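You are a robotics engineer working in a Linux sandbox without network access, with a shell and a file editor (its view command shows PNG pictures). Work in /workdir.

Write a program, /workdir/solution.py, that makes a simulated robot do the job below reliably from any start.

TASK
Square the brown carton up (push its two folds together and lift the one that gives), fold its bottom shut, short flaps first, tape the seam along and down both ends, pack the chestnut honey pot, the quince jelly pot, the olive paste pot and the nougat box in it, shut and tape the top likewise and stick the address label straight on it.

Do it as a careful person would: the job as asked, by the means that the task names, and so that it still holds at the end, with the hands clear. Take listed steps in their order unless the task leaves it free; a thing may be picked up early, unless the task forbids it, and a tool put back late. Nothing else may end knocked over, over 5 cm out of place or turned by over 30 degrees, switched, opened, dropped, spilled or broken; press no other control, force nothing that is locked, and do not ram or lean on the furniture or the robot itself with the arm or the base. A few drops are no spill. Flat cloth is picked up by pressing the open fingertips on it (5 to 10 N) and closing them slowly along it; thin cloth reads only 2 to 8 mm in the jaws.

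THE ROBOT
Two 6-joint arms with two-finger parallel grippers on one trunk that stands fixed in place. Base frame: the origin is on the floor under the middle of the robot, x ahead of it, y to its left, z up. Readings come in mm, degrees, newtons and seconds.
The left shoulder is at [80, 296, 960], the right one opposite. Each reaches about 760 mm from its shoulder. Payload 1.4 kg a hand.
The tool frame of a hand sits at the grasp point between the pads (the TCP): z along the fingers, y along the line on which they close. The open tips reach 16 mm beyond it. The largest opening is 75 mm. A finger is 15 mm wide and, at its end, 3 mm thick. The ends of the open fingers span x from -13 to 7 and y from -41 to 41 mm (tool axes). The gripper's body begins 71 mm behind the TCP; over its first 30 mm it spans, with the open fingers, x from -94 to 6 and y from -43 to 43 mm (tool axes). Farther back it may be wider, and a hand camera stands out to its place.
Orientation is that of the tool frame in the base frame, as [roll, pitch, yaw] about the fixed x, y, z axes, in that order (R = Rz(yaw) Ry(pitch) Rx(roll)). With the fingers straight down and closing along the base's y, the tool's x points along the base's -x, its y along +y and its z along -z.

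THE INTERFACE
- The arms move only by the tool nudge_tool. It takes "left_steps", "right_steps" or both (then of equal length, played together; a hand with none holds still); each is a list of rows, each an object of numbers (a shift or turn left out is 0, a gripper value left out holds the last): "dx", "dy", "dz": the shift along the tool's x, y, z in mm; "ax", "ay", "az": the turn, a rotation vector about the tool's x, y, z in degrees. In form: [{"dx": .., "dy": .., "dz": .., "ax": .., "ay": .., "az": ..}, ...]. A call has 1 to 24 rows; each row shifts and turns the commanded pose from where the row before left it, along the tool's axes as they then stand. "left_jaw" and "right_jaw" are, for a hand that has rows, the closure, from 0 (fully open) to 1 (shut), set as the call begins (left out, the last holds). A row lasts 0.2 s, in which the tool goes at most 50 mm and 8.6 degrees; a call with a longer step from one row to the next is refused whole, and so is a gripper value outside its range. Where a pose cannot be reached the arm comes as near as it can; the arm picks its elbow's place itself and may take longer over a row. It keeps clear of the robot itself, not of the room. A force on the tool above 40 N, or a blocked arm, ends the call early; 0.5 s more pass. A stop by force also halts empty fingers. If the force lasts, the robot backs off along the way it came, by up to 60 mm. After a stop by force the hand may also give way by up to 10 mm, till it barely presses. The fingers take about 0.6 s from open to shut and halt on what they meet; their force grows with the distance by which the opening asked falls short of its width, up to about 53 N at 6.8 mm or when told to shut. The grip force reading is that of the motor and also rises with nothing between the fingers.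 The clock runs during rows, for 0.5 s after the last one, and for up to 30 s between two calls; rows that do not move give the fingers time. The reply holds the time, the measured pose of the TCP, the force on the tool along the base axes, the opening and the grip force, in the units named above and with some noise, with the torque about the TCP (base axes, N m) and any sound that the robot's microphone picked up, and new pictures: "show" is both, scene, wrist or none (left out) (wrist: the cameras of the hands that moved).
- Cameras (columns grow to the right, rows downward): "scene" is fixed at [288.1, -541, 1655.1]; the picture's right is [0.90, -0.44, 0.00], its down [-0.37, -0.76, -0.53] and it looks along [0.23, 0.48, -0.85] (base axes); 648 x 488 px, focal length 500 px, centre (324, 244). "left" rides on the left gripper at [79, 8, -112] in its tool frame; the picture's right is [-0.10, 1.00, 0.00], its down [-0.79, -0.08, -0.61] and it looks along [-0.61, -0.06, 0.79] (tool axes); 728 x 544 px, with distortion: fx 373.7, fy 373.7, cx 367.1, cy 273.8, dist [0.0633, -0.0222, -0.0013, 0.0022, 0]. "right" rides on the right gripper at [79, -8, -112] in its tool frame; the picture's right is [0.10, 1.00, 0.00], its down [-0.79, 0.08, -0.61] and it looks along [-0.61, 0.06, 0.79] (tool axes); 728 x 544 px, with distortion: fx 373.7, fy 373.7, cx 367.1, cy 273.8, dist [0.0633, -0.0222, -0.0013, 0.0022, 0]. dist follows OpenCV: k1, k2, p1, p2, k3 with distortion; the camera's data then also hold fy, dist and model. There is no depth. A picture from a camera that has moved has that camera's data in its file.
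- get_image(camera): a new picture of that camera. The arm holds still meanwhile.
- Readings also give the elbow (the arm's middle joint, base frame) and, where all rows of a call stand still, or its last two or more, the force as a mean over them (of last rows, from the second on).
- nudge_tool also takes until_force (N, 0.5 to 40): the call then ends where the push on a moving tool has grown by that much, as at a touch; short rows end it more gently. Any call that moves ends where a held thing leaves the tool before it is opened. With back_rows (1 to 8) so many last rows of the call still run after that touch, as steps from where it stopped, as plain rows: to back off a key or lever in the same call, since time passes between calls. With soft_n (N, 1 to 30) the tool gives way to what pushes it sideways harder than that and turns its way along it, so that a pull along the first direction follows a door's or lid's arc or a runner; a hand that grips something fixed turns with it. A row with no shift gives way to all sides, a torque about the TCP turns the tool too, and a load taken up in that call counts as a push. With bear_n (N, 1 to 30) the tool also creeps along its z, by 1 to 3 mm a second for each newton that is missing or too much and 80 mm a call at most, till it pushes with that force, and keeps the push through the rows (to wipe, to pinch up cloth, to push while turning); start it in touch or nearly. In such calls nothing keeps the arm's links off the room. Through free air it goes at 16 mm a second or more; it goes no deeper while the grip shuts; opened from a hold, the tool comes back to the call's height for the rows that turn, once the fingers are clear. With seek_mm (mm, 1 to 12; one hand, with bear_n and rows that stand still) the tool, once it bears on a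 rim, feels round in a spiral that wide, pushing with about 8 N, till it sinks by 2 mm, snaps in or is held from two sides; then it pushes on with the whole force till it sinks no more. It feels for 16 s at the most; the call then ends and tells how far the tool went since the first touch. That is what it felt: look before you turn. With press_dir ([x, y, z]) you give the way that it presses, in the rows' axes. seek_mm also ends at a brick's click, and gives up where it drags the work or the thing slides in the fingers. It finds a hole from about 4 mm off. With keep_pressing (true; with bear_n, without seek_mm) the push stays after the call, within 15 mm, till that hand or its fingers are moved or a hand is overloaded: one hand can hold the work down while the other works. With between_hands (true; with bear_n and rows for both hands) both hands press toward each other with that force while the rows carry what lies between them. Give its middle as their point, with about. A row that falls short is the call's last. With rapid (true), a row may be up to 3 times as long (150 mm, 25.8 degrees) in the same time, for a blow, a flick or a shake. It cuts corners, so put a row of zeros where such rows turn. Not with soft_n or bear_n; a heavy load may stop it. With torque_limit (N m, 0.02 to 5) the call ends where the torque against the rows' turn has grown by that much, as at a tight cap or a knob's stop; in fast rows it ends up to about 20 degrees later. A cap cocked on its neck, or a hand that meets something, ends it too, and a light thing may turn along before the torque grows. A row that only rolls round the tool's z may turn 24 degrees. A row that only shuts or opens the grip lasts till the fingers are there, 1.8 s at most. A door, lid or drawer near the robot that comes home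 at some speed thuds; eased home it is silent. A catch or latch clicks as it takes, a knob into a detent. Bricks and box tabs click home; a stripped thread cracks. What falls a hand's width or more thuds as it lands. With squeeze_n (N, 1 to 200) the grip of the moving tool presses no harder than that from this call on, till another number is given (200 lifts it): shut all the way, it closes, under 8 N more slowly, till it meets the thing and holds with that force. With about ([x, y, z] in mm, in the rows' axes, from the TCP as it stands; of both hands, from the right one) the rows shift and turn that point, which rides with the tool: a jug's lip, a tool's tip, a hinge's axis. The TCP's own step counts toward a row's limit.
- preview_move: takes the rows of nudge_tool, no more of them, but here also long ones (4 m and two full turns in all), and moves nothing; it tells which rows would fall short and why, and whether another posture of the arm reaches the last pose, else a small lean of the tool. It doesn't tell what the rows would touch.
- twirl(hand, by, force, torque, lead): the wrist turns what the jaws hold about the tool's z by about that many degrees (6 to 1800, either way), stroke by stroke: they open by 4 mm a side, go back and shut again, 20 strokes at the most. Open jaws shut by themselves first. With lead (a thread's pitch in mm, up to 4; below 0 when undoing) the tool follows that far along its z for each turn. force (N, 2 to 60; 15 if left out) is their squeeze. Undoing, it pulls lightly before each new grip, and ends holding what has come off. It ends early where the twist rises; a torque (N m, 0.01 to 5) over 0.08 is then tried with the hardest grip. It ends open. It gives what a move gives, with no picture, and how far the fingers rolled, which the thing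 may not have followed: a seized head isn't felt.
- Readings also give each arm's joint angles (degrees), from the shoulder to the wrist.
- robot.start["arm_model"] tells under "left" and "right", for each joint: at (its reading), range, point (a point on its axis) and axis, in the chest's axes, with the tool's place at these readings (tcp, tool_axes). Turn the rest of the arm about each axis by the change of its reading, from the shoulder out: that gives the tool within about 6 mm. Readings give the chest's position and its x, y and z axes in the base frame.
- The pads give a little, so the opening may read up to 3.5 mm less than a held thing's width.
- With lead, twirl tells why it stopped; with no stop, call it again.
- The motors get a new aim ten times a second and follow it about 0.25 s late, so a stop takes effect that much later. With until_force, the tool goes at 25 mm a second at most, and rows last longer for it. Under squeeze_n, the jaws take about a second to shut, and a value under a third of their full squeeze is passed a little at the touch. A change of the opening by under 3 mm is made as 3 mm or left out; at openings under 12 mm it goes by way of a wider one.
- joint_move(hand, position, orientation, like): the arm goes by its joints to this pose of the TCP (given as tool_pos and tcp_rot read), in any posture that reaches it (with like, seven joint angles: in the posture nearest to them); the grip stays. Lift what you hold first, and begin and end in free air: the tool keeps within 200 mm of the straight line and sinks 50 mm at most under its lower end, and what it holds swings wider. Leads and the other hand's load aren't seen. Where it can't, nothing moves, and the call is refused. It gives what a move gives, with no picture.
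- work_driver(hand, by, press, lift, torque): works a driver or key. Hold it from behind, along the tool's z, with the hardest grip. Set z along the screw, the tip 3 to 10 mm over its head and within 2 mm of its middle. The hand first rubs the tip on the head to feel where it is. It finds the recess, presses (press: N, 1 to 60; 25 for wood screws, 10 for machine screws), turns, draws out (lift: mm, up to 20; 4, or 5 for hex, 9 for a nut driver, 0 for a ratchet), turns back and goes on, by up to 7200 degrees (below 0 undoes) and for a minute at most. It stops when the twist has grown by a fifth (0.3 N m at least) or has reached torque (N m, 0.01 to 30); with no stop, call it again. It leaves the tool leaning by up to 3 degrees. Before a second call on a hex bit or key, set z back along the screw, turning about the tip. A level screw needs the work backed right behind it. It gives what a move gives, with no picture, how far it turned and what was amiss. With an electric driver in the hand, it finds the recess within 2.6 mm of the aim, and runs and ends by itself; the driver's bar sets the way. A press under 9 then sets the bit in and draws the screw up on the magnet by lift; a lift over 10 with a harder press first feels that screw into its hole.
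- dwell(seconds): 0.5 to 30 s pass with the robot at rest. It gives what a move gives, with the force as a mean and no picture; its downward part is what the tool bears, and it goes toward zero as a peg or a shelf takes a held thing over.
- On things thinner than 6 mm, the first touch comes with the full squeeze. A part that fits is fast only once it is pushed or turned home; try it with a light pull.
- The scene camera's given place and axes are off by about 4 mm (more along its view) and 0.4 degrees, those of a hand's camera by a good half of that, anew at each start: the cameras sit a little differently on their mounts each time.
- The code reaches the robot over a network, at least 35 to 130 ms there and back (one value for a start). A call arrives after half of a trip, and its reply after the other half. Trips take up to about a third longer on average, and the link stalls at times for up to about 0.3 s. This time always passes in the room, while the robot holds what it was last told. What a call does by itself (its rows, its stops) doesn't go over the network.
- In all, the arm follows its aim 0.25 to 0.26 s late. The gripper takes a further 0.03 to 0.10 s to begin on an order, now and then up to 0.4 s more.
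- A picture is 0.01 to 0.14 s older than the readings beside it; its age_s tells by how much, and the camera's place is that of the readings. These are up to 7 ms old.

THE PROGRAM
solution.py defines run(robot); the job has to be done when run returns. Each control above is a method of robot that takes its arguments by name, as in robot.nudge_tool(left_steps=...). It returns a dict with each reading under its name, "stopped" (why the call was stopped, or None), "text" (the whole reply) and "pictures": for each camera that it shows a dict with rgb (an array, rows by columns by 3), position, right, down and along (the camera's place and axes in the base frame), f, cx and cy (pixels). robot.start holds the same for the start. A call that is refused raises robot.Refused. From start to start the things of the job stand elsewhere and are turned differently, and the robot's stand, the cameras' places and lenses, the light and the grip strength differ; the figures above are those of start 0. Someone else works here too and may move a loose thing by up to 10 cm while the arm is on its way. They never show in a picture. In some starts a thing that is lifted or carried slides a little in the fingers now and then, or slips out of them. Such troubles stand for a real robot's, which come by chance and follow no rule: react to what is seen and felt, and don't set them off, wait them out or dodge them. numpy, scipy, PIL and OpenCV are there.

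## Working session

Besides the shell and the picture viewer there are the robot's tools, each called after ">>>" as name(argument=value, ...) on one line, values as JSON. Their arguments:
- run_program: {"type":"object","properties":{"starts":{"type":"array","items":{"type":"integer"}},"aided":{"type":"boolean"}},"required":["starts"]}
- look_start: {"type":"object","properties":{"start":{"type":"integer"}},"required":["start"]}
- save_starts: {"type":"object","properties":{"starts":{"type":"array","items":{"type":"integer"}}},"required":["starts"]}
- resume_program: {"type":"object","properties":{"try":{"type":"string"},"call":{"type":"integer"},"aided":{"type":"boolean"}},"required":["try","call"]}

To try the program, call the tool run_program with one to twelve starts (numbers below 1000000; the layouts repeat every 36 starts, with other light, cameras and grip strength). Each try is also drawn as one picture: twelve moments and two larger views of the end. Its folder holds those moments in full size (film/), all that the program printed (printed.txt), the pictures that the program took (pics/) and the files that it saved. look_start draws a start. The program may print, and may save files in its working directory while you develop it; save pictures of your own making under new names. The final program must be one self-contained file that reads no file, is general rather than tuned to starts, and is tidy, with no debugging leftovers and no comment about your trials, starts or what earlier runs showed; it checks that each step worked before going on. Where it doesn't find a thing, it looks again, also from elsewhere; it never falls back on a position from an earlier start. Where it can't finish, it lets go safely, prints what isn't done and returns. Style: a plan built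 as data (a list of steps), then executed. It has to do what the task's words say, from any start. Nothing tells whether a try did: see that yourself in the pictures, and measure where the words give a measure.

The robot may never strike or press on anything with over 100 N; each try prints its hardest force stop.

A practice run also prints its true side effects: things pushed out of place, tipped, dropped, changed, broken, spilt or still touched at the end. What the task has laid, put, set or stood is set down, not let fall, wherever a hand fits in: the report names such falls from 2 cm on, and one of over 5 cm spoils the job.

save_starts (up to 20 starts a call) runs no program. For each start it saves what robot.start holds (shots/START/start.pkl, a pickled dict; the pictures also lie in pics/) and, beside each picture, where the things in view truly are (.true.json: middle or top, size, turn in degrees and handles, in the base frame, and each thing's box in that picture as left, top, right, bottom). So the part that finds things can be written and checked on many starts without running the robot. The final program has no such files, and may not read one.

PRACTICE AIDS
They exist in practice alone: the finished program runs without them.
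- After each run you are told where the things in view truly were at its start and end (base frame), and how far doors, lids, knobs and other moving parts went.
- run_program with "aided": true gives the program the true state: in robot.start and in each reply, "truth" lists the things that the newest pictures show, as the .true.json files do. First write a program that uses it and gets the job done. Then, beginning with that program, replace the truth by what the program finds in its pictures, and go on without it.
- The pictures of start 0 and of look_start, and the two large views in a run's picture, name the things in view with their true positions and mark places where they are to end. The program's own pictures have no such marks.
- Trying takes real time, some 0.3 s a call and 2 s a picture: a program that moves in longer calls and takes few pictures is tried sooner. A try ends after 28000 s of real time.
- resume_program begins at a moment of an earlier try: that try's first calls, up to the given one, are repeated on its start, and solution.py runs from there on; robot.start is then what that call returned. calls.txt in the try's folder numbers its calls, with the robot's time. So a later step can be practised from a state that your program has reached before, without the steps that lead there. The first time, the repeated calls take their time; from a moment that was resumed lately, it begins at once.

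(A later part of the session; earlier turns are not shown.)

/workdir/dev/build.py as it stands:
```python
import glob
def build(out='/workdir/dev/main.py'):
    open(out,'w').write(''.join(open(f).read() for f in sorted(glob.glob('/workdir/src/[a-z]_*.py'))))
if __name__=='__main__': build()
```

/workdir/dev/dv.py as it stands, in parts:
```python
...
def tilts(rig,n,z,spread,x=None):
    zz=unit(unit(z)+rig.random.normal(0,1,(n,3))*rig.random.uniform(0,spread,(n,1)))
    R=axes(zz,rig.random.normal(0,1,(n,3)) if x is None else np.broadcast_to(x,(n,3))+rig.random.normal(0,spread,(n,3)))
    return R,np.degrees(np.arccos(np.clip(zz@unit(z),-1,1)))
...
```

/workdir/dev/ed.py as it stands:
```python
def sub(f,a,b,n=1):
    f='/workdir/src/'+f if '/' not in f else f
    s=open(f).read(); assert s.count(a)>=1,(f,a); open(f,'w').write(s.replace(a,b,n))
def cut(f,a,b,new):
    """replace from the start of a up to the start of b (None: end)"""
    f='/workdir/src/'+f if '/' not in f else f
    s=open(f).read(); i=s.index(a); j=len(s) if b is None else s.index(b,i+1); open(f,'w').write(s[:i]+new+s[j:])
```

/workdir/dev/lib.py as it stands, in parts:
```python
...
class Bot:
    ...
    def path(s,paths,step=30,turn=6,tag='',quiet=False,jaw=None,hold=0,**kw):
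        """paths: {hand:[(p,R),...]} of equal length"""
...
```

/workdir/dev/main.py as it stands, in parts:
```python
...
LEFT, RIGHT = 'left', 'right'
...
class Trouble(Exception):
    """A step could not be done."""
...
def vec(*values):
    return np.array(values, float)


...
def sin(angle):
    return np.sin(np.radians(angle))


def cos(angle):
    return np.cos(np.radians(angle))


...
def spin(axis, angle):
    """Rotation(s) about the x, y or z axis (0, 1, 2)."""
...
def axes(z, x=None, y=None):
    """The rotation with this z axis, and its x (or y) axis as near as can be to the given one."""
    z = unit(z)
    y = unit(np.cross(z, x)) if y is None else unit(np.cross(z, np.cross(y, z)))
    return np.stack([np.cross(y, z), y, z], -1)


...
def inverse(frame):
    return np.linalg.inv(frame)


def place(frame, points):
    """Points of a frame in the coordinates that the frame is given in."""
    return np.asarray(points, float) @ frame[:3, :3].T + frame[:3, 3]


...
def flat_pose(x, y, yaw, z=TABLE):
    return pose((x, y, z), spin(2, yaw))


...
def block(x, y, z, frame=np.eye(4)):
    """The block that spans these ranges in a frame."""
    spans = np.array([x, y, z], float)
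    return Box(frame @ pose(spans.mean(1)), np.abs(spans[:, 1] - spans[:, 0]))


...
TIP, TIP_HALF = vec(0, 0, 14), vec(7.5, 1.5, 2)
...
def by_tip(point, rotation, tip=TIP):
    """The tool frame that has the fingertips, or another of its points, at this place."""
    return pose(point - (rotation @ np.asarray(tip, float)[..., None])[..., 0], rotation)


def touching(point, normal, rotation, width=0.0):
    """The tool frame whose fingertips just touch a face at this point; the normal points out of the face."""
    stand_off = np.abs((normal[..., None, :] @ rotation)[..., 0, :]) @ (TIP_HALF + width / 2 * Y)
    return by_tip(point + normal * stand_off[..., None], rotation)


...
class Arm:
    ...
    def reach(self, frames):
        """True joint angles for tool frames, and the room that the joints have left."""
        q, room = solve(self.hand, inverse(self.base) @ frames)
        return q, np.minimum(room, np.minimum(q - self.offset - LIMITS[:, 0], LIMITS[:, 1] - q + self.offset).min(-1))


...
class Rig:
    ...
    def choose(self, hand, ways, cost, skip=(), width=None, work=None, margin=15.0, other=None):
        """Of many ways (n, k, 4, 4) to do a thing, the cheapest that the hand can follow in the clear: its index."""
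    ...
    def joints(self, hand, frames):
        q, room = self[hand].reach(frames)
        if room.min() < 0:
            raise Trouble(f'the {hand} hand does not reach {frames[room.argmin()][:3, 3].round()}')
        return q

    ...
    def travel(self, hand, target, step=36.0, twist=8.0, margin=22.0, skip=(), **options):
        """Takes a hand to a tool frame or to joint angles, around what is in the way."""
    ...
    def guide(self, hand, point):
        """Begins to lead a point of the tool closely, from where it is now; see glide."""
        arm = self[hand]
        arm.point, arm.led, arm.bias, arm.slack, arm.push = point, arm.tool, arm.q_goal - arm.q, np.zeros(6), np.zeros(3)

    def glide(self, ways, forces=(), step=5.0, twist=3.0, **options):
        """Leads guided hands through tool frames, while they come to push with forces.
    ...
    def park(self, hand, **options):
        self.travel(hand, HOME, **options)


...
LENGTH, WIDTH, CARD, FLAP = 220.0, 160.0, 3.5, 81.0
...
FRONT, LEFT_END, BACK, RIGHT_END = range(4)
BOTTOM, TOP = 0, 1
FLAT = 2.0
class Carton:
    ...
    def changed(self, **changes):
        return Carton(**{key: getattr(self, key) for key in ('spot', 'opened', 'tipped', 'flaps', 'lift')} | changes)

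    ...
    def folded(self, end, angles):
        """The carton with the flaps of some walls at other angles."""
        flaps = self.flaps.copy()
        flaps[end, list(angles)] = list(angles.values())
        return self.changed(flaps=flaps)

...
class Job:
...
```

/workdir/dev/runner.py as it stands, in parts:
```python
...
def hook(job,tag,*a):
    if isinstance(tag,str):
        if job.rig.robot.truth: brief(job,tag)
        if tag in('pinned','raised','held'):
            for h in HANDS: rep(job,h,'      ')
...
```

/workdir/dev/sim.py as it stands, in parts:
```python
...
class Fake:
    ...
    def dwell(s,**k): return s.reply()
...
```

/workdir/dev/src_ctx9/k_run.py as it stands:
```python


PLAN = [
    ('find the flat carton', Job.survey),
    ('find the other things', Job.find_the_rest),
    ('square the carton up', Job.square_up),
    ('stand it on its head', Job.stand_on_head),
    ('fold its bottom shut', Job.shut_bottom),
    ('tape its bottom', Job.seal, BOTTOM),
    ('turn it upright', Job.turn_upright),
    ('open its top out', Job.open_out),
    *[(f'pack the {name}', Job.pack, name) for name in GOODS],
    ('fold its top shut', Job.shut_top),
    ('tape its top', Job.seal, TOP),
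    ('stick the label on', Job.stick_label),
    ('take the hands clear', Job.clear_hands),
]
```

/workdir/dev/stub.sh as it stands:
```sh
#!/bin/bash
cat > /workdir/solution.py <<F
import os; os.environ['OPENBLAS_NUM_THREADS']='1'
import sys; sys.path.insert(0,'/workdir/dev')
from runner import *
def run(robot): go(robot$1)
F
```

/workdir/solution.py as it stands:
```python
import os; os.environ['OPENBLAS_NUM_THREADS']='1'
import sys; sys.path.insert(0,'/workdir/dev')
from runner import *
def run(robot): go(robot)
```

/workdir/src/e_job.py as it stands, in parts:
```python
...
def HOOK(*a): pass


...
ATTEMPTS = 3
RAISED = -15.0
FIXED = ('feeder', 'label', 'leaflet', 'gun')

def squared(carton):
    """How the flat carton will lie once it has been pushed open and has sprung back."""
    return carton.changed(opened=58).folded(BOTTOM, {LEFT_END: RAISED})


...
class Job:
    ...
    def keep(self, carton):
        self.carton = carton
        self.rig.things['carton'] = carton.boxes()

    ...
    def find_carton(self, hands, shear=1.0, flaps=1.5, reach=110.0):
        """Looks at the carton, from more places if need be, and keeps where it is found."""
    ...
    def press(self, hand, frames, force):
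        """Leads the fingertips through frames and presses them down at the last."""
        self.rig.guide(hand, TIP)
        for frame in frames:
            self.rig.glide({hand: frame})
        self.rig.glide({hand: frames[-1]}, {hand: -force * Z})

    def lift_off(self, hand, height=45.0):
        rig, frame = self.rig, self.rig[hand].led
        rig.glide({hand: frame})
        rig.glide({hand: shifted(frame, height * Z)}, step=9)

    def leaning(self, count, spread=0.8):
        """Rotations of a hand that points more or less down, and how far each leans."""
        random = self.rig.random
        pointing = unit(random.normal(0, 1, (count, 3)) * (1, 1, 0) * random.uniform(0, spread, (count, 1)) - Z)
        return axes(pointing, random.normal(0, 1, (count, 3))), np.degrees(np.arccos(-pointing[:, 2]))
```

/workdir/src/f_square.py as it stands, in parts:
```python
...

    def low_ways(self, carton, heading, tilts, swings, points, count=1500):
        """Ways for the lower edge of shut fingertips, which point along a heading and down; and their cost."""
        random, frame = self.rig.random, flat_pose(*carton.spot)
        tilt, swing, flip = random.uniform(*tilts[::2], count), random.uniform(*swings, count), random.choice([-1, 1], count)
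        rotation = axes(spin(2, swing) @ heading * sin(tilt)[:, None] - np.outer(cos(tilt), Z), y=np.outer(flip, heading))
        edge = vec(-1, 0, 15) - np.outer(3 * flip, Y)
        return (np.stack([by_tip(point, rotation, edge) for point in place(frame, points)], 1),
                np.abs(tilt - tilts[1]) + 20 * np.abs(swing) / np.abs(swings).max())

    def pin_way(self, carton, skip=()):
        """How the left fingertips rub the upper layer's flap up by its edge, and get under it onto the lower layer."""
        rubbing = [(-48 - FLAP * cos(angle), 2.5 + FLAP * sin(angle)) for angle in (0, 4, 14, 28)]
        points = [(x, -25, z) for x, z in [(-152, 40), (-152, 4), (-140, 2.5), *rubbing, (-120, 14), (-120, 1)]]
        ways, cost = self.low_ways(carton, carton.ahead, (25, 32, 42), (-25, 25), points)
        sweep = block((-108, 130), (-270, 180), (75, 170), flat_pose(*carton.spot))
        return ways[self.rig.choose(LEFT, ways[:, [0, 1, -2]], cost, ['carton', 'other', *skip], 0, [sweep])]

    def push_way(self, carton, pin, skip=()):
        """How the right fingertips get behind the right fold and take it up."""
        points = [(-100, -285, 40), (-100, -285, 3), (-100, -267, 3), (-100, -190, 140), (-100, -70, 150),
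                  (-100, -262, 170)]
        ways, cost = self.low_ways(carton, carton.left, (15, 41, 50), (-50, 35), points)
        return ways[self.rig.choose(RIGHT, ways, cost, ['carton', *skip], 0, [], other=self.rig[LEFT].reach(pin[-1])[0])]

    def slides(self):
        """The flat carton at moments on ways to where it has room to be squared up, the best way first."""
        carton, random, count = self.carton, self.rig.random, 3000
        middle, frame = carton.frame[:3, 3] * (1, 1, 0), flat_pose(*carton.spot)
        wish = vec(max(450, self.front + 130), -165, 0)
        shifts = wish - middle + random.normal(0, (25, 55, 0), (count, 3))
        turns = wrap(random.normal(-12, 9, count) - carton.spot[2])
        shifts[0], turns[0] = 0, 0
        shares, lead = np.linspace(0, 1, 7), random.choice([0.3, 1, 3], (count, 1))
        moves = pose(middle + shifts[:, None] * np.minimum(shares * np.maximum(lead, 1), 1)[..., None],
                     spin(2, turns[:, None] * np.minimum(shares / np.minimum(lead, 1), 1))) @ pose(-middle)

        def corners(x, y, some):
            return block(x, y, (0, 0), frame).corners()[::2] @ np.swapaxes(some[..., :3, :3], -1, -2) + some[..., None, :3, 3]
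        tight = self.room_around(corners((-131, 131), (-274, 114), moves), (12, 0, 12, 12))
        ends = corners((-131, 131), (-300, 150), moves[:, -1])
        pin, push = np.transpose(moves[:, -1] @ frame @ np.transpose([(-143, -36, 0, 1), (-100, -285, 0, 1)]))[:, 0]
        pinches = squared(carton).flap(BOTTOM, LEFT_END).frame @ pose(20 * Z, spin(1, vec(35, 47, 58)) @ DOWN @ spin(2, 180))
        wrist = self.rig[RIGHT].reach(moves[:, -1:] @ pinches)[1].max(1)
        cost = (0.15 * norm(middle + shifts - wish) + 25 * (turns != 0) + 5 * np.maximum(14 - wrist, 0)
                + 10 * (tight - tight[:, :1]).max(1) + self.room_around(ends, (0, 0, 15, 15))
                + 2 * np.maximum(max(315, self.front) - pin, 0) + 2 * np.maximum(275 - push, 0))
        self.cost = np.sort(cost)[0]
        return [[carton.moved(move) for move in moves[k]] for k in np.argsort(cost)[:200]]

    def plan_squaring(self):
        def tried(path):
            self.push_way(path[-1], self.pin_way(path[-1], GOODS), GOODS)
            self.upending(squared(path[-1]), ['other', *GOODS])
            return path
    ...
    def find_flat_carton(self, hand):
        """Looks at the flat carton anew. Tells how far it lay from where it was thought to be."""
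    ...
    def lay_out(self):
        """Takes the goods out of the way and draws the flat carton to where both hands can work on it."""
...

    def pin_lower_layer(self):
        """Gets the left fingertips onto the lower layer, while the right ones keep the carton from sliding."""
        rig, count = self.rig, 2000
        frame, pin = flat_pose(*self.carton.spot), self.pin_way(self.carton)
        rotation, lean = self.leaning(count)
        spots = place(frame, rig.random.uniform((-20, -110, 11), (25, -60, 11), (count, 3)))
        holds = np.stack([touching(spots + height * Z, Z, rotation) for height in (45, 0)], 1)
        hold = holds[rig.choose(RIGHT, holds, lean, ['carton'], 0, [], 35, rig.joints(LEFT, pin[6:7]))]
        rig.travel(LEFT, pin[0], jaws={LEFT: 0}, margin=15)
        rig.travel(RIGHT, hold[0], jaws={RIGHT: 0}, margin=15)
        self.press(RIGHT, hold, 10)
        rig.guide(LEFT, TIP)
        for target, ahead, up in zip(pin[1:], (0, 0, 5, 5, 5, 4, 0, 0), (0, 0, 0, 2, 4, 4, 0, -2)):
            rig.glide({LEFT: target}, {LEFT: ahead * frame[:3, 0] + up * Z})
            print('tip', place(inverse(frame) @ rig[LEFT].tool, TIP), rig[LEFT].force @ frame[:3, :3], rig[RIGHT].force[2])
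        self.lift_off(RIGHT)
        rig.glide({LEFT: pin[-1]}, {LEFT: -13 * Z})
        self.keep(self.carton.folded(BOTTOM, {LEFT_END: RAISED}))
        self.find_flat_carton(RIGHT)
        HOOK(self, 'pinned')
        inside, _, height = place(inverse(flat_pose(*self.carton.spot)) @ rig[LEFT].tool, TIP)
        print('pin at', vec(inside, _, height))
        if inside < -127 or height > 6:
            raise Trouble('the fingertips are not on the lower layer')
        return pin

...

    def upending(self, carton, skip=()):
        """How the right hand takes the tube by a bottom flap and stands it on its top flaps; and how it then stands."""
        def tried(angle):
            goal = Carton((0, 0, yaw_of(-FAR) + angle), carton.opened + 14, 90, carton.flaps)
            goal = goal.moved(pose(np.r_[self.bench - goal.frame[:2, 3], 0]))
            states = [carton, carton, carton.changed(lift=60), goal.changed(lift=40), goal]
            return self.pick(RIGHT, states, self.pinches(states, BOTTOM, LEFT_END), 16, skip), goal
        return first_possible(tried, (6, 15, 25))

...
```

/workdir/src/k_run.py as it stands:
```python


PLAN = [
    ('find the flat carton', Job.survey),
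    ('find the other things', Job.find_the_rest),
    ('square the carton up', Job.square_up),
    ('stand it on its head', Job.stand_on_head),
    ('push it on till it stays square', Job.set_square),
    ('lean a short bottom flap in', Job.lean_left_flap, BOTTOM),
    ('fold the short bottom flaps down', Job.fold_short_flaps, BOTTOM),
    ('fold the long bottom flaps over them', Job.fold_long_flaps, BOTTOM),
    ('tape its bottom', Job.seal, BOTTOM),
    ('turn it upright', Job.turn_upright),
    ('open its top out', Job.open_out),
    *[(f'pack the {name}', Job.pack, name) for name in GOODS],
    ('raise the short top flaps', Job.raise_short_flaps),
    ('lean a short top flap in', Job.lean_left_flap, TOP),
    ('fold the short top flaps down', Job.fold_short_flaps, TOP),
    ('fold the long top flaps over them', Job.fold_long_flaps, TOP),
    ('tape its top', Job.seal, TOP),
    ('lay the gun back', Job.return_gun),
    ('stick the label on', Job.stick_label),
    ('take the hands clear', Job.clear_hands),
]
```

```bash
cd /workdir && cp -r src dev/src_ctx10 && cd dev && python - <<'E'
from ed import *
cut('f_square.py','    def low_ways','    def slides','''    def low_ways(self, carton, heading, tilts, swings, points, count=1500):
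        """Ways for the rear finger's end while the hand points along a heading and down; and their cost.

        Each point is a place in the flat carton's axes and the jaws' opening.
        """
        random, frame = self.rig.random, flat_pose(*carton.spot)
        tilt, swing, flip = random.uniform(*tilts[::2], count), random.uniform(*swings, count), random.choice([-1, 1], count)
        rotation = axes(spin(2, swing) @ heading * sin(tilt)[:, None] - np.outer(cos(tilt), Z), y=np.outer(flip, heading))
        ways = [by_tip(place(frame, point), rotation, vec(-1, 0, 15) - np.outer((3 + width / 2) * flip, Y))
                for *point, width in points]
        return np.stack(ways, 1), np.abs(tilt - tilts[1]) + 20 * np.abs(swing) / np.abs(swings).max()

    def hook_way(self, carton, skip=()):
        """How one left finger gets under the edge of the upper layer's long flap and bends it up."""
        bending = [(-48.5 - FLAP * cos(angle), 2 + FLAP * sin(angle)) for angle in (0, 8, 20, 34)]
        points = [(x, -125, z, HOOKING) for x, z in [(-160, 40), (-141, 8), (-136, 0), *bending, (-150, 35)]]
        ways, cost = self.low_ways(carton, carton.ahead, (25, 38, 45), (-20, 20), points)
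        return ways[self.rig.choose(LEFT, ways[:, [0, 1, -2]], cost, ['carton', 'other', *skip], HOOKING, [])]

    def pin_way(self, carton, skip=()):
        """How the left fingertips get under that flap onto the lower layer."""
        points = [(x, -80, z, 0) for x, z in [(-155, 35), (-146, 12), (-121, 10), (-120, 1)]]
        ways, cost = self.low_ways(carton, carton.ahead, (25, 35, 42), (-25, 25), points)
        sweep = block((-108, 130), (-270, 180), (75, 190), flat_pose(*carton.spot))
        return ways[self.rig.choose(LEFT, ways[:, :-1], cost, ['carton', 'other', *skip], 0, [sweep])]

    def push_way(self, carton, pin, skip=()):
        """How one right finger gets under the right fold, takes it up and over, and lets it come back."""
        def arc(angle, off=0):
            radius = WIDTH - min(angle, 90) / 12
            return -LENGTH / 2 - 1 - radius * cos(angle) - 5 * sin(angle) - off, radius * sin(angle)
        there = [(-300, 40), (-282, 8), (-275, 0), *map(arc, (0, 6, 16, 30, 45, 60, 75, 90, 108))]
        points = [(-75, y, z, HOOKING) for y, z in there + [arc(85), arc(65, 15), arc(60, 60)]]
        ways, cost = self.low_ways(carton, carton.left, (25, 45, 55), (-50, 35), points)
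        return ways[self.rig.choose(RIGHT, ways[:, [0, 1, 7, 11, -1]], cost, ['carton', *skip], HOOKING, [],
                                    other=self.rig[LEFT].reach(pin[-1])[0])]

    def lead_finger(self, hand, way, pushes):
        """Leads the tip of the lower finger along a way, with a push for each of its frames but the first."""
        rig = self.rig
        rig.travel(hand, way[0], jaws={hand: HOOKING}, margin=15)
        rig.guide(hand, TIP - np.sign(way[0, 2, 1]) * (HOOKING / 2 + TIP_HALF[1]) * Y)
        for target, push in zip(way[1:], pushes):
            missed = rig.glide({hand: target}, {hand: push})[hand][:3]
            HOOK(self, 'finger', hand, missed)
        return missed

''')
sub('f_square.py','''            self.push_way(path[-1], self.pin''','''            self.hook_way(path[-1], GOODS)
            self.push_way(path[-1], self.pin''')
cut('f_square.py','    def pin_lower_layer','    def upending','''    def bare_lower_layer(self):
        """The left hand bends a flap of the upper layer up, while the right one keeps the carton from sliding."""
        rig, carton, count = self.rig, self.carton, 2000
        way = self.hook_way(carton)
        rotation, lean = self.leaning(count)
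        spots = place(flat_pose(*carton.spot), rig.random.uniform((-20, -110, 11), (35, -70, 11), (count, 3)))
        holds = np.stack([touching(spots + height * Z, Z, rotation) for height in (45, 0)], 1)
        hold = holds[rig.choose(RIGHT, holds, lean, ['carton'], 0, [], 35, rig.joints(LEFT, way[-2:-1]))]
        rig.travel(LEFT, way[0], jaws={LEFT: HOOKING}, margin=15)
        rig.travel(RIGHT, hold[0], jaws={RIGHT: 0}, margin=15)
        self.press(RIGHT, hold, 10)
        pushes = [ahead * carton.ahead + up * Z for ahead, up in ((0, 0), (0, -1), (4, 0), (5, 5), (5, 5), (5, 5))]
        for _ in range(ATTEMPTS):
            slipped = self.lead_finger(LEFT, way, pushes) @ carton.ahead < -9
            rig.glide({LEFT: way[-1]})
            if not slipped:
                break
        self.lift_off(RIGHT)
        if slipped:
            raise Trouble('the finger does not get under the flap')
        self.keep(carton.folded(BOTTOM, {BACK: RAISED}))

    def square_up(self):
        """The left hand holds the lower layer fast while the right one pushes the folds together and lifts its own."""
        rig = self.rig
        self.lay_out()
        rig.park(RIGHT)
        self.bare_lower_layer()
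        pin = self.pin_way(self.carton)
        rig.travel(LEFT, pin[0], jaws={LEFT: 0}, margin=10, hold=3)
        self.press(LEFT, pin[1:], 12)
        self.find_flat_carton(RIGHT)
        HOOK(self, 'pinned')
        way, left = self.push_way(self.carton, pin), self.carton.left
        self.lead_finger(RIGHT, way, [ahead * left + up * Z for ahead, up in (
            (0, 0), (0, -1), (7, 0), (10, 4), (10, 3), (9, 2), (7, 1), (6, 0), (5, 0), (5, 0), (5, 0))])
        HOOK(self, 'raised')
        rig.robot.dwell(seconds=4)
        rig.glide({RIGHT: way[-3:]}, step=10)
        for target in pin[::-1]:
            rig.glide({LEFT: target})
        self.keep(squared(self.carton))
        rig.park(LEFT)
        self.find_carton([RIGHT], shear=14, flaps=(3, 3, 8, 3))
        if self.carton.opened < 35:
            self.keep(self.carton.changed(opened=FLAT))
            raise Trouble('the carton has stayed flat')

''')
sub('e_job.py',"RAISED = -15.0\n","RAISED, HOOKING = -15.0, 30.0\n")
sub('e_job.py',"{LEFT_END: RAISED}","{BACK: RAISED}")
sub('/workdir/dev/runner.py',"    if isinstance(tag,str):\n","""    if tag=='finger':
        h=a[0]; arm=job.rig[h]; F=flat_pose(*job.carton.spot); print('   ',h[0],'tip',place(inverse(F)@arm.tool,arm.point),'miss',a[1]@F[:3,:3],'F',arm.force@F[:3,:3])
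    elif isinstance(tag,str):
""")
E
cd .. && python dev/build.py && cd dev && (time OMP_NUM_THREADS=1 OPENBLAS_NUM_THREADS=1 UNTIL=4 python sim.py) 2>&1 | cut -c1-150
```

```text
0 ok [97c 741r 19p 5s aside1 b[ 420 -120] p[405 -45]]
1 stand it on its head: the right hand has no room at [307.  25. 768.] @stand_on_head/upending/first_possible/tried/pick/_c [82c 570r 17p 7s aside1 b[
2 ok [128c 862r 23p 5s aside3 b[ 420 -120] p[380 -60]]
3 ok [82c 615r 17p 6s aside0 b[ 420 -120] p[380 -55]]
4 ok [127c 860r 23p 6s aside3 b[ 420 -120] p[380 -55]]
5 ok [96c 718r 19p 3s aside1 b[ 420 -120] p[380 -55]]
6 ok [114c 829r 21p 6s aside2 b[ 390 -120] p[380 -55]]
7 ok [127c 875r 23p 7s aside3 b[ 420 -120] p[405 -45]]
8 ok [98c 729r 19p 3s aside1 b[ 420 -120] p[380 -55]]
9 stand it on its head: no clear way for the right hand @stand_on_head/pinch/grasp [114c 778r 21p 11s aside3 b[ 420 -120] p[380 -55]]
10 ok [110c 797r 21p 5s aside2 b[ 420 -120] p[380 -55]]
11 ok [95c 686r 19p 7s aside1 b[ 420 -120] p[380 -55]]
12 ok [128c 871r 23p 4s aside3 b[ 420 -120] p[380 -55]]
13 ok [112c 774r 21p 4s aside2 b[ 420 -120] p[380 -55]]
14 ok [111c 765r 21p 4s aside2 b[ 420 -120] p[380 -55]]
15 ok [110c 804r 21p 4s aside2 b[ 420 -120] p[380 -55]]
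16 ok [111c 754r 21p 5s aside2 b[ 420 -120] p[380 -55]]
17 ok [132c 958r 23p 5s aside3 b[ 420 -120] p[380 -55]]
18 ok [112c 782r 21p 5s aside2 b[ 420 -120] p[380 -55]]
19 ok [113c 779r 21p 6s aside2 b[ 395 -135] p[355 -75]]
20 ok [125c 859r 23p 4s aside3 b[ 420 -120] p[405 -45]]
21 ok [111c 788r 21p 4s aside2 b[ 420 -120] p[405 -45]]
22 ok [112c 785r 21p 3s aside2 b[ 420 -120] p[405 -45]]
23 stand it on its head: the right hand has no room at [297. 107. 784.] @stand_on_head/upending/first_possible/tried/pick/_c [127c 868r 23p 7s aside4 
24 stand it on its head: the right hand has no room at [ 298. -139.  839.] @stand_on_head/upending/first_possible/tried/pick/_c [98c 681r 19p 4s aside
25 ok [113c 774r 21p 7s aside2 b[ 420 -120] p[380 -55]]
26 ok [95c 691r 19p 3s aside1 b[ 420 -120] p[405 -45]]
27 ok [128c 852r 23p 4s aside3 b[ 420 -120] p[380 -55]]
28 ok [97c 711r 19p 4s aside1 b[ 420 -120] p[380 -55]]
29 stand it on its head: the right hand has no room at [303. 129. 745.] @stand_on_head/upending/first_possible/tried/pick/_c [98c 672r 19p 7s aside2 b
30 ok [98c 756r 19p 3s aside1 b[ 455 -110] p[455 -10]]
31 ok [110c 786r 21p 6s aside2 b[ 420 -120] p[380 -55]]
32 ok [112c 761r 21p 6s aside2 b[ 415 -120] p[380 -55]]
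33 ok [130c 898r 23p 6s aside3 b[ 420 -120] p[380 -55]]
34 ok [112c 783r 21p 8s aside2 b[ 420 -120] p[380 -55]]
35 ok [113c 833r 21p 3s aside2 b[ 455 -110] p[455 -10]]

real	1m34.385s
user	2m59.920s
sys	0m5.729s
```

```bash
cd /workdir && python - <<'E'
import sys; sys.path.insert(0,'dev')
from ed import *
sub('k_run.py',"    ('square the carton up'","    ('lay the carton out', Job.lay_out),\n    ('square the carton up'")
E
python dev/build.py && dev/stub.sh ",until=4"
```

```text
(no output)
```

>>> run_program(starts=[0,3,13,26], aided=true)

```text
start 0: the program ran to its end; ended at 261 s after 150 calls; force stops 0; side effects: none; picture: runs/082_start0/film.png
truly, at the start (base frame, mm): brown carton middle [441.0, -71.0, 722.0], turned -73.0 degrees; chestnut honey pot middle [611.0, 291.0, 753.0], turned 149.0 degrees; brown carton inside top [398.0, -84.0, 803.0], turned -73.0 degrees; quince jelly pot middle [414.0, 142.0, 753.0], turned -2.0 degrees; olive paste pot middle [475.0, 221.0, 753.0], turned -7.0 degrees; nougat box middle [464.0, 318.0, 755.0], turned 105.0 degrees; address label middle [606.0, 160.0, 795.0], turned -95.0 degrees; brown carton left bottom flap middle [348.0, -68.0, 728.0], turned to 0.0 degrees (shut 90.0, open 0.0); brown carton front bottom flap middle [353.0, -98.0, 722.0], turned to 0.0 degrees (shut 90.0, open 0.0); brown carton left wall middle [432.0, -42.0, 728.0], turned to 2.0 degrees (shut 90.0, open 0.0); brown carton back bottom flap middle [400.0, -251.0, 731.0], turned to 0.0 degrees (shut 90.0, open 0.0); brown carton left top flap middle [515.0, -17.0, 728.0], turned to 0.0 degrees (shut 90.0, open 0.0); brown carton front top flap middle [528.0, -45.0, 722.0], turned to 0.0 degrees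 (shut 90.0, open 0.0); brown carton back wall middle [487.0, -224.0, 731.0], turned to 178.0 degrees (shut 90.0, open 0.0); brown carton back top flap middle [575.0, -197.0, 731.0], turned to 0.0 degrees (shut 90.0, open 0.0); label feeder middle [632.0, 158.0, 757.0], turned -95.0 degrees
truly, at the end (base frame, mm): brown carton middle [495.0, -81.0, 722.0], turned -115.0 degrees; chestnut honey pot middle [611.0, 291.0, 753.0], turned 149.0 degrees; brown carton inside top [454.0, -62.0, 804.0], turned -115.0 degrees; quince jelly pot middle [396.0, 447.0, 753.0], turned 92.0 degrees; olive paste pot middle [475.0, 221.0, 753.0], turned -7.0 degrees; nougat box middle [464.0, 318.0, 755.0], turned 105.0 degrees; address label middle [606.0, 160.0, 795.0], turned -95.0 degrees; brown carton back bottom flap middle [370.0, -137.0, 859.0], turned to -15.5 degrees (shut 90.0, open 0.0); brown carton back wall middle [452.0, -174.0, 848.0], turned to 130.3 degrees (shut 90.0, open 0.0); brown carton right bottom flap middle [347.0, -193.0, 783.0], turned to -1.5 degrees (shut 90.0, open 0.0); brown carton right wall middle [426.0, -229.0, 784.0], turned to 49.7 degrees (shut 90.0, open 0.0); brown carton back top flap middle [535.0, -213.0, 848.0], turned to 0.0 degrees (shut 90.0, open 0.0); brown carton right top flap middle [506.0, -265.0, 783.0], turned to -0.0 degrees (shut 90.0, open 0.0); brown carton left bottom flap middle [441.0, 10.0, 786.0], turned to 0.0 degrees (shut 90.0, open 0.0); brown carton left wall middle [520.0, -26.0, 786.0], turned to 49.7 degrees (shut 90.0, open 0.0); brown carton front bottom flap middle [412.0, -42.0, 722.0], turned to -0.0 degrees (shut 90.0, open 0.0)
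truly, parts that move: brown carton left bottom flap turns from 90 (shut) to 0 (open) degrees: 0 at the start, 0 to 0 on the way, 0 at the end; brown carton front bottom flap turns from 90 (shut) to 0 (open) degrees: 0 at the start, -0.1 to 0.3 on the way, -0 at the end; brown carton left wall turns from 90 (shut) to 0 (open) degrees: 2 at the start, 2 to 105 on the way, 49.7 at the end; brown carton back bottom flap turns from 90 (shut) to 0 (open) degrees: 0 at the start, -39.3 to 0 on the way, -15.5 at the end; brown carton left top flap turns from 90 (shut) to 0 (open) degrees: 0 at the start, 0 to 0 on the way, 0 at the end; brown carton front top flap turns from 90 (shut) to 0 (open) degrees: 0 at the start, 0 to 0 on the way, 0 at the end; brown carton back wall turns from 90 (shut) to 0 (open) degrees: 178 at the start, 75 to 178 on the way, 130.3 at the end; brown carton back top flap turns from 90 (shut) to 0 (open) degrees: 0 at the start, 0 to 0 on the way, 0 at the end
done 239s cpu14

start 3: the program ran to its end; ended at 490 s after 287 calls; force stops 0; side effects: none; picture: runs/082_start3/film.png
truly, at the start (base frame, mm): brown carton middle [395.0, -130.0, 722.0], turned -90.0 degrees; chestnut honey pot middle [265.0, 113.0, 753.0], turned 59.0 degrees; brown carton inside top [350.0, -130.0, 803.0], turned -90.0 degrees; quince jelly pot middle [318.0, 222.0, 753.0], turned 138.0 degrees; olive paste pot middle [236.0, 199.0, 753.0], turned -99.0 degrees; nougat box middle [408.0, 201.0, 755.0], turned 21.0 degrees; address label middle [510.0, 90.0, 795.0], turned -90.0 degrees; brown carton left bottom flap middle [308.0, -100.0, 728.0], turned to 0.0 degrees (shut 90.0, open 0.0); brown carton front bottom flap middle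 [304.0, -130.0, 722.0], turned to 0.0 degrees (shut 90.0, open 0.0); brown carton left wall middle [395.0, -100.0, 728.0], turned to 2.0 degrees (shut 90.0, open 0.0); brown carton back bottom flap middle [304.0, -290.0, 731.0], turned to 0.0 degrees (shut 90.0, open 0.0); brown carton left top flap middle [482.0, -100.0, 728.0], turned to 0.0 degrees (shut 90.0, open 0.0); brown carton front top flap middle [486.0, -130.0, 722.0], turned to 0.0 degrees (shut 90.0, open 0.0); brown carton back wall middle [395.0, -290.0, 731.0], turned to 178.0 degrees (shut 90.0, open 0.0); label feeder middle [536.0, 90.0, 757.0], turned -90.0 degrees; brown carton back top flap middle [486.0, -290.0, 731.0], turned to 0.0 degrees (shut 90.0, open 0.0)
truly, at the end (base frame, mm): chestnut honey pot middle [265.0, 113.0, 753.0], turned 59.0 degrees; quince jelly pot middle [318.0, 222.0, 753.0], turned 138.0 degrees; olive paste pot middle [236.0, 199.0, 753.0], turned -99.0 degrees; nougat box middle [408.0, 201.0, 755.0], turned 21.0 degrees; address label middle [510.0, 90.0, 795.0], turned -90.0 degrees; brown carton back bottom flap middle [340.0, -242.0, 748.0], turned to -24.3 degrees (shut 90.0, open 0.0); brown carton right bottom flap middle [333.0, -271.0, 725.0], turned to 0.4 degrees (shut 90.0, open 0.0); red tape gun middle [419.0, -516.0, 749.0], turned 10.0 degrees; brown carton right wall middle [418.0, -293.0, 725.0], turned to 2.0 degrees (shut 90.0, open 0.0); brown carton back wall middle [425.0, -264.0, 731.0], turned to 178.0 degrees (shut 90.0, open 0.0); brown carton right top flap middle [503.0, -315.0, 725.0], turned to -0.0 degrees (shut 90.0, open 0.0); brown carton back top flap middle [514.0, -286.0, 731.0], turned to 0.0 degrees (shut 90.0, open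 0.0); brown carton front bottom flap middle [377.0, -86.0, 722.0], turned to 0.0 degrees (shut 90.0, open 0.0)
truly, parts that move: brown carton left bottom flap turns from 90 (shut) to 0 (open) degrees: 0 at the start, -0.6 to 0 on the way, -0.6 at the end; brown carton front bottom flap turns from 90 (shut) to 0 (open) degrees: 0 at the start, -0.7 to 2 on the way, 0 at the end; brown carton left wall turns from 90 (shut) to 0 (open) degrees: 2 at the start, 2 to 33.9 on the way, 2 at the end; brown carton back bottom flap turns from 90 (shut) to 0 (open) degrees: 0 at the start, -49.6 to 0 on the way, -24.3 at the end; brown carton left top flap turns from 90 (shut) to 0 (open) degrees: 0 at the start, 0 to 0 on the way, 0 at the end; brown carton front top flap turns from 90 (shut) to 0 (open) degrees: 0 at the start, 0 to 0.4 on the way, 0.3 at the end; brown carton back wall turns from 90 (shut) to 0 (open) degrees: 178 at the start, 146.1 to 178 on the way, 178 at the end; brown carton back top flap turns from 90 (shut) to 0 (open) degrees: 0 at the start, 0 to 0 on the way, 0 at the end
3 square the carton up: Trouble('the finger does not get under the flap') @attempt/square_up/bare_lower_layer 460s cpu26

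start 13: the program ran to its end; ended at 382 s after 234 calls; force stops 0; side effects: none; picture: runs/082_start13/film.png
truly, at the start (base frame, mm): brown carton middle [400.0, -224.0, 722.0], turned -101.0 degrees; chestnut honey pot middle [366.0, -6.0, 753.0], turned -16.0 degrees; brown carton inside top [356.0, -215.0, 803.0], turned -101.0 degrees; quince jelly pot middle [385.0, 82.0, 753.0], turned 166.0 degrees; olive paste pot middle [391.0, 177.0, 753.0], turned -12.0 degrees; nougat box middle [553.0, 198.0, 755.0], turned -94.0 degrees; address label middle [573.0, 63.0, 795.0], turned -117.0 degrees; brown carton left bottom flap middle [320.0, -177.0, 728.0], turned to 0.0 degrees (shut 90.0, open 0.0); brown carton front bottom flap middle [310.0, -206.0, 722.0], turned to 0.0 degrees (shut 90.0, open 0.0); brown carton left wall middle [405.0, -194.0, 728.0], turned to 2.0 degrees (shut 90.0, open 0.0); label feeder middle [596.0, 51.0, 757.0], turned -117.0 degrees; brown carton back bottom flap middle [279.0, -363.0, 731.0], turned to 0.0 degrees (shut 90.0, open 0.0); brown carton left top flap middle [491.0, -211.0, 728.0], turned to 0.0 degrees (shut 90.0, open 0.0); brown carton front top flap middle [489.0, -241.0, 722.0], turned to 0.0 degrees (shut 90.0, open 0.0); brown carton right bottom flap middle [277.0, -393.0, 725.0], turned to -0.0 degrees (shut 90.0, open 0.0); brown carton back wall middle [369.0, -381.0, 731.0], turned to 178.0 degrees (shut 90.0, open 0.0)
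truly, at the end (base frame, mm): chestnut honey pot middle [425.0, 329.0, 753.0], turned 98.0 degrees; brown carton inside top [412.0, -115.0, 803.0], turned -107.0 degrees; quince jelly pot middle [467.0, 246.0, 753.0], turned -92.0 degrees; olive paste pot middle [391.0, 177.0, 753.0], turned -12.0 degrees; nougat box middle [553.0, 198.0, 755.0], turned -94.0 degrees; address label middle [573.0, 63.0, 795.0], turned -117.0 degrees; brown carton back bottom flap middle [323.0, -255.0, 747.0], turned to -23.1 degrees (shut 90.0, open 0.0); brown carton right bottom flap middle [315.0, -284.0, 724.0], turned to -0.1 degrees (shut 90.0, open 0.0); brown carton right wall middle [398.0, -310.0, 725.0], turned to 2.0 degrees (shut 90.0, open 0.0); brown carton back wall middle [407.0, -281.0, 731.0], turned to 178.0 degrees (shut 90.0, open 0.0); brown carton right top flap middle [482.0, -336.0, 725.0], turned to -0.0 degrees (shut 90.0, open 0.0); brown carton back top flap middle [495.0, -308.0, 731.0], turned to 0.0 degrees (shut 90.0, open 0.0); red tape gun middle [454.0, -594.0, 749.0], turned 20.0 degrees; brown carton left bottom flap middle [380.0, -74.0, 728.0], turned to 0.0 degrees (shut 90.0, open 0.0)
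truly, parts that move: brown carton left bottom flap turns from 90 (shut) to 0 (open) degrees: 0 at the start, 0 to 0 on the way, 0 at the end; brown carton front bottom flap turns from 90 (shut) to 0 (open) degrees: 0 at the start, 0 to 0 on the way, 0 at the end; brown carton left wall turns from 90 (shut) to 0 (open) degrees: 2 at the start, 2 to 2 on the way, 2 at the end; brown carton back bottom flap turns from 90 (shut) to 0 (open) degrees: 0 at the start, -48.9 to 0 on the way, -23.1 at the end; brown carton left top flap turns from 90 (shut) to 0 (open) degrees: 0 at the start, 0 to 0 on the way, 0 at the end; brown carton front top flap turns from 90 (shut) to 0 (open) degrees: 0 at the start, 0 to 0 on the way, 0 at the end; brown carton right bottom flap turns from 90 (shut) to 0 (open) degrees: -0 at the start, -0.1 to -0 on the way, -0.1 at the end; brown carton back wall turns from 90 (shut) to 0 (open) degrees: 178 at the start, 178 to 178 on the way, 178 at the end
3 square the carton up: Trouble('the finger does not get under the flap') @attempt/square_up/bare_lower_layer 357s cpu18

start 26: the program ran to its end; ended at 461 s after 280 calls; force stops 1, the hardest at 40 N; side effects: none; picture: runs/082_start26/film.png
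truly, at the start (base frame, mm): brown carton middle [487.0, -55.0, 722.0], turned -75.0 degrees; chestnut honey pot middle [416.0, 159.0, 753.0], turned 26.0 degrees; brown carton inside top [444.0, -66.0, 803.0], turned -75.0 degrees; quince jelly pot middle [368.0, 299.0, 753.0], turned 137.0 degrees; olive paste pot middle [546.0, 292.0, 753.0], turned -21.0 degrees; nougat box middle [523.0, 172.0, 755.0], turned 145.0 degrees; address label middle [641.0, 181.0, 795.0], turned -104.0 degrees; brown carton left bottom flap middle [394.0, -49.0, 728.0], turned to 0.0 degrees (shut 90.0, open 0.0); brown carton front bottom flap middle [399.0, -79.0, 722.0], turned to 0.0 degrees (shut 90.0, open 0.0); brown carton left wall middle [479.0, -25.0, 728.0], turned to 2.0 degrees (shut 90.0, open 0.0); brown carton back bottom flap middle [441.0, -233.0, 731.0], turned to 0.0 degrees (shut 90.0, open 0.0); brown carton left top flap middle [563.0, -2.0, 728.0], turned to 0.0 degrees (shut 90.0, open 0.0); brown carton back wall middle [529.0, -209.0, 731.0], turned to 178.0 degrees (shut 90.0, open 0.0); brown carton front top flap middle [575.0, -30.0, 722.0], turned to 0.0 degrees (shut 90.0, open 0.0); brown carton back top flap middle [617.0, -184.0, 731.0], turned to 0.0 degrees (shut 90.0, open 0.0)
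truly, at the end (base frame, mm): brown carton middle [517.0, -95.0, 722.0], turned -116.0 degrees; chestnut honey pot middle [420.0, 399.0, 753.0], turned 24.0 degrees; quince jelly pot middle [368.0, 299.0, 753.0], turned 137.0 degrees; olive paste pot middle [546.0, 292.0, 753.0], turned -21.0 degrees; nougat box middle [523.0, 172.0, 755.0], turned 145.0 degrees; address label middle [641.0, 181.0, 795.0], turned -104.0 degrees; brown carton right bottom flap middle [367.0, -200.0, 786.0], turned to -0.8 degrees (shut 90.0, open 0.0); brown carton back bottom flap middle [393.0, -142.0, 863.0], turned to -14.9 degrees (shut 90.0, open 0.0); brown carton right wall middle [446.0, -238.0, 786.0], turned to 52.8 degrees (shut 90.0, open 0.0); brown carton back wall middle [474.0, -182.0, 853.0], turned to 127.2 degrees (shut 90.0, open 0.0); brown carton right top flap middle [524.0, -277.0, 786.0], turned to -0.0 degrees (shut 90.0, open 0.0); brown carton back top flap middle [556.0, -222.0, 853.0], turned to 0.1 degrees (shut 90.0, open 0.0); red tape gun middle [542.0, -487.0, 749.0], turned 14.0 degrees
truly, parts that move: brown carton left bottom flap turns from 90 (shut) to 0 (open) degrees: 0 at the start, -0.9 to 0 on the way, -0.8 at the end; brown carton front bottom flap turns from 90 (shut) to 0 (open) degrees: 0 at the start, -0.2 to 0.4 on the way, 0.1 at the end; brown carton left wall turns from 90 (shut) to 0 (open) degrees: 2 at the start, 2 to 109.9 on the way, 52.8 at the end; brown carton back bottom flap turns from 90 (shut) to 0 (open) degrees: 0 at the start, -39 to 0 on the way, -14.9 at the end; brown carton left top flap turns from 90 (shut) to 0 (open) degrees: 0 at the start, 0 to 0.1 on the way, 0.1 at the end; brown carton back wall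 turns from 90 (shut) to 0 (open) degrees: 178 at the start, 70.1 to 178 on the way, 127.2 at the end; brown carton front top flap turns from 90 (shut) to 0 (open) degrees: 0 at the start, 0 to 0.7 on the way, 0.7 at the end; brown carton back top flap turns from 90 (shut) to 0 (open) degrees: 0 at the start, 0 to 0.1 on the way, 0.1 at the end
3 square the carton up: Trouble('the flat carton is not to be seen') @attempt/square_up/lay_out/find_flat_carton 417s cpu28
```

```bash
cd /workdir && for s in 0 3; do echo "--- $s"; sed -n '/^>> 3/,$p' runs/082_start$s/log.txt | cut -c1-170 | head -40; done
```

```text
--- 0
>> 3 square the carton up 141s
right [26.2  8.6 24.6] [423.4  32.3 775. ] [ 85.2  -5.  -52.1] [ 57.8  21.  -78.9]
slide [485.9 -86.7 -25.8] [485.9 -86.7 -25.8] 7
    l tip [-140.  -124.9   10.3] miss [-0.4  0.9 -0.6] F [-3.2  2.7  1.8]
    l tip [-136.2 -122.5   -0. ] miss [ 0.8 -1.5  1.7] F [-2.6  2.9  2.8]
    l tip [-128.1 -124.3    5.4] miss [-0.8  0.3 -1.7] F [-7.7  2.7  1.5]
    l tip [-124.8 -124.2   23.5] miss [-3.3  0.2 -8.6] F [-5.8 -2.5 -5.8]
    l tip [-120.2 -123.9   37.3] miss [-3.8 -0.1 -5.9] F [-8.2 -1.5 -5.3]
    l tip [-108.  -123.8   56.5] miss [-7.  -0.2 -7.5] F [-6.1 -0.7 -3.3]
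   [pinned] #126 bB-16 fB-0 lB0 rB-0 C[492,-86,722] y-116 t0 lw2 bT0 fT0 lT0
       l p[ 337.6 -103.3  729.7] lag[-22.6  14.4 -29.4] [ 2.6  8.3 -1.3] F[-5.2  2.5 22.8] w0.0 q[ 66  54  99  -1 111 -55]
       r p[ 390.7 -155.   899.7] lag[-0.9 -1.8  3.2] [-0.4 -0.2  0.6] F[ 3.1  0.8 -0.1] w0.0 q[ 36  38  79  76 104 -45]
    r tip [ -71.6 -278.1    8.2] miss [-4.  -3.5  1.7] F [-1.9  0.4  2.4]
    r tip [ -74.8 -273.3    2.8] miss [-0.8 -1.2 -0.8] F [ 0.8 -5.4  8.1]
    r tip [ -75.8 -263.     6.4] miss [ 0.2 -7.6 -4.5] F [-1.4 -7.7  0.6]
    r tip [ -74.4 -258.6   25.1] miss [ -1.1 -11.1  -6.5] F [  3.4 -11.4  -2.4]
    r tip [ -77.1 -243.7   57.8] miss [  1.5 -20.8 -12.2] F [ 2.  -5.  -2.5]
    r tip [ -76.6 -223.9   94.5] miss [  1.  -25.6 -13.8] F [ 0.4 -0.  -4.9]
    r tip [ -76.6 -201.4  118.2] miss [  1.  -23.2  -5.8] F [ 0.  -1.4 -4.2]
    r tip [ -76.9 -170.8  137.8] miss [  1.3 -21.6  -1.7] F [-0.9 -0.7 -3.2]
    r tip [ -74.  -134.1  149.4] miss [ -1.6 -21.1   1.1] F [-2.8 -1.9 -3.6]
    r tip [-74.9 -91.8 154.4] miss [ -0.7 -23.8  -0. ] F [-2.  -3.7  2.3]
    r tip [-78.1 -41.9 148.5] miss [  2.5 -26.2  -1.5] F [-3.1 -2.6  1.1]
   [raised] #139 bB-15 fB0 lB0 rB0 C[495,-81,722] y-115 t0 lw105 bT0 rT-0
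       l p[ 340.2 -100.9  730. ] lag[-25.2  12.  -29.7] [ 1.9  9.1 -1.7] F[-2.9  2.9 20.2] w0.0 q[ 66  54  98   0 112 -55]
       r p[399.1 -94.4 889.6] lag[5.3 1.9 0.6] [ 0.  -0.6 -0.4] F[-3.9 -1.   1.1] w30.1 q[ 13  21 118  19  51  52]
   #149 fit [490.6 -84.4 -25. ] o50 B[  0   0 -15  -1] T[0 1 0 0] q0.97/109
   [end] #150 bB-16 fB-0 lB0 rB-2 C[495,-81,722] y-115 t0 lw50 bT0 rT-0
== 3 call 150 t260.5
--- 3
>> 3 square the carton up 143s
right [12.3  8.5 28.7] [372.6 -36.1 826.5] [ 84.5   7.6 -53. ] [ 58.7  21.4 -78.1]
slide [ 468.3 -113.   -23.5] [ 460.8 -114.6  -17.9] 44
left [16.1 24.9  4.5] [476.8 -28.9 747.1] [  3.7  -6.9 -99.7] [  3.7  -6.9 -99.7]
right [49.6 20.4  0. ] [ 377.  -255.9  747. ] [   0.   -0. -100.] [   0.   -0. -100.]
    l tip [-137.8 -124.8    9.3] miss [-2.5  0.9  0.3] F [-3.9  7.2  2.4]
    l tip [-137.  -124.3   -0.1] miss [1.7 0.5 1.7] F [-5.4  7.4  3.7]
    l tip [-126.2 -122.5    3.5] miss [-2.6 -1.4  0.1] F [-9.   4.9  1.6]
    l tip [-123.2 -123.2   23.4] miss [-4.9 -0.7 -8.5] F [-0.6 -8.8 -4.2]
    l tip [-117.9 -123.3   39. ] miss [-6.1 -0.6 -7.7] F [-5.9 -2.7 -5.1]
    l tip [-106.9 -122.8   56.3] miss [-8.1 -1.1 -7.4] F [-7.1  2.8 -3.4]
   [pinned] #143 bB-18 fB-0 lB0 rB0 C[464,-117,722] y-103 t0 lw2 bT0 fT0 lT0
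       l p[ 316.8 -162.8  729.1] lag[-20.9  10.5 -29.6] [ 0.7  8.2 -0.3] F[-6.5  2.4 26.1] w0.0 q[ 71  69  62  32 114 -36]
       r p[ 393.1 -280.3  916.9] lag[-0.9  2.7  1. ] [ 0.6 -0.2  0.5] F[ 0.5 -0.2 -1.9] w0.0 q[-12  24  97  69  73  71]
    r tip [ -71.6 -281.2    5.8] miss [-4.5 -0.4  3.9] F [-0.7 -0.4  1.1]
    r tip [ -73.4 -273.8    1.6] miss [-2.7 -0.7  0.1] F [ 0.2 -1.2  4.7]
    r tip [ -74.1 -260.8    3.7] miss [-2.  -9.7 -2. ] F [ 2.9 -4.7 -2.9]
    r tip [ -73.6 -253.4   22.5] miss [ -2.5 -16.3  -4.2] F [ 2.2 -7.2 -6.3]
    r tip [ -77.9 -240.5   56.8] miss [  1.9 -23.9 -11.4] F [ 3.1 -7.2 -1.3]
    r tip [ -77.6 -230.4   83. ] miss [  1.5 -19.1  -2.6] F [  1.2  -2.6 -10. ]
    r tip [ -70.5 -219.3  109.1] miss [-5.6 -5.2  3. ] F [ 1.5 -1.3 -1. ]
    r tip [ -83.8 -175.6  144.3] miss [  7.7 -16.8  -8.4] F [ 3.3 -0.4 -1.7]
    r tip [ -73.9 -141.1  153.7] miss [ -2.2 -14.   -3.5] F [ 3.4 -1.2 -0.5]
    r tip [ -74.5 -102.7  153.5] miss [ -1.6 -12.9   0.7] F [-0.5 -1.2 -1.4]
    r tip [-75.8 -53.4 148.7] miss [ -0.2 -14.7  -2. ] F [-1.6 -1.3  0.6]
   [raised] #156 bB-9 fB-0 lB-1 rB1 C[474,-103,722] y-98 t0 lw4 bT0 fT0 lT0
       l p[ 325.4 -162.6  729.9] lag[-29.6  10.3 -30.4] [ 0.9 10.5 -0.9] F[-1.2  1.1 19.5] w0.0 q[ 71  69  62  31 116 -37]
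       r p[ 369.2 -149.3  890.1] lag[ 3.6 -0.4 -1.9] [-0.4 -0.1 -0.6] F[-1.8 -0.9  0.6] w31.1 q[  7  13 122  25  53  25]
   #169 fit [ 465.9 -103.    -8.5] o5 B[ 0  0 -8  1] T[1 1 1 0] q0.96/176
RETRY the carton has stayed flat
right [12.   8.9 29. ] [368.  -41.8 840. ] [ 86.8   5.2 -49.4] [ 54.9  19.8 -81.2]
slide [ 465.9 -103.    -8.5] [ 459.3 -111.6  -17.5] 51
left [13.6 23.6  7.7] [445.7 -70.2 747.6] [ -3.1 -10.9 -99.4] [ -3.1 -10.9 -99.4]
right [37.1 20.4  0. ] [ 471.7 -302.1  747. ] [  -0.    0. -100.] [  -0.    0. -100.]
right [12.5  8.7 27.6] [375.7 -34.  830.3] [ 86.    5.1 -50.8] [ 56.4  20.3 -80. ]
slide [ 463.1 -109.1  -22.8] [ 464.  -110.9  -18.4] 49
left [21.1 24.3  3.9] [463.5 -46.8 747.2] [  2.6  -6.2 -99.8] [  2.6  -6.2 -99.8]
right [49.9 20.4  0.1] [ 376.3 -348.6  747. ] [  -0.     0.1 -100. ] [  -0.     0.1 -100. ]
    l tip [-135.9 -124.9    8.4] miss [-4.4  0.9  1.3] F [-3.6  5.9  0.7]
    l tip [-134.3 -124.6    1.9] miss [-1.   0.6 -0.3] F [-4.4  6.6  3.1]
```

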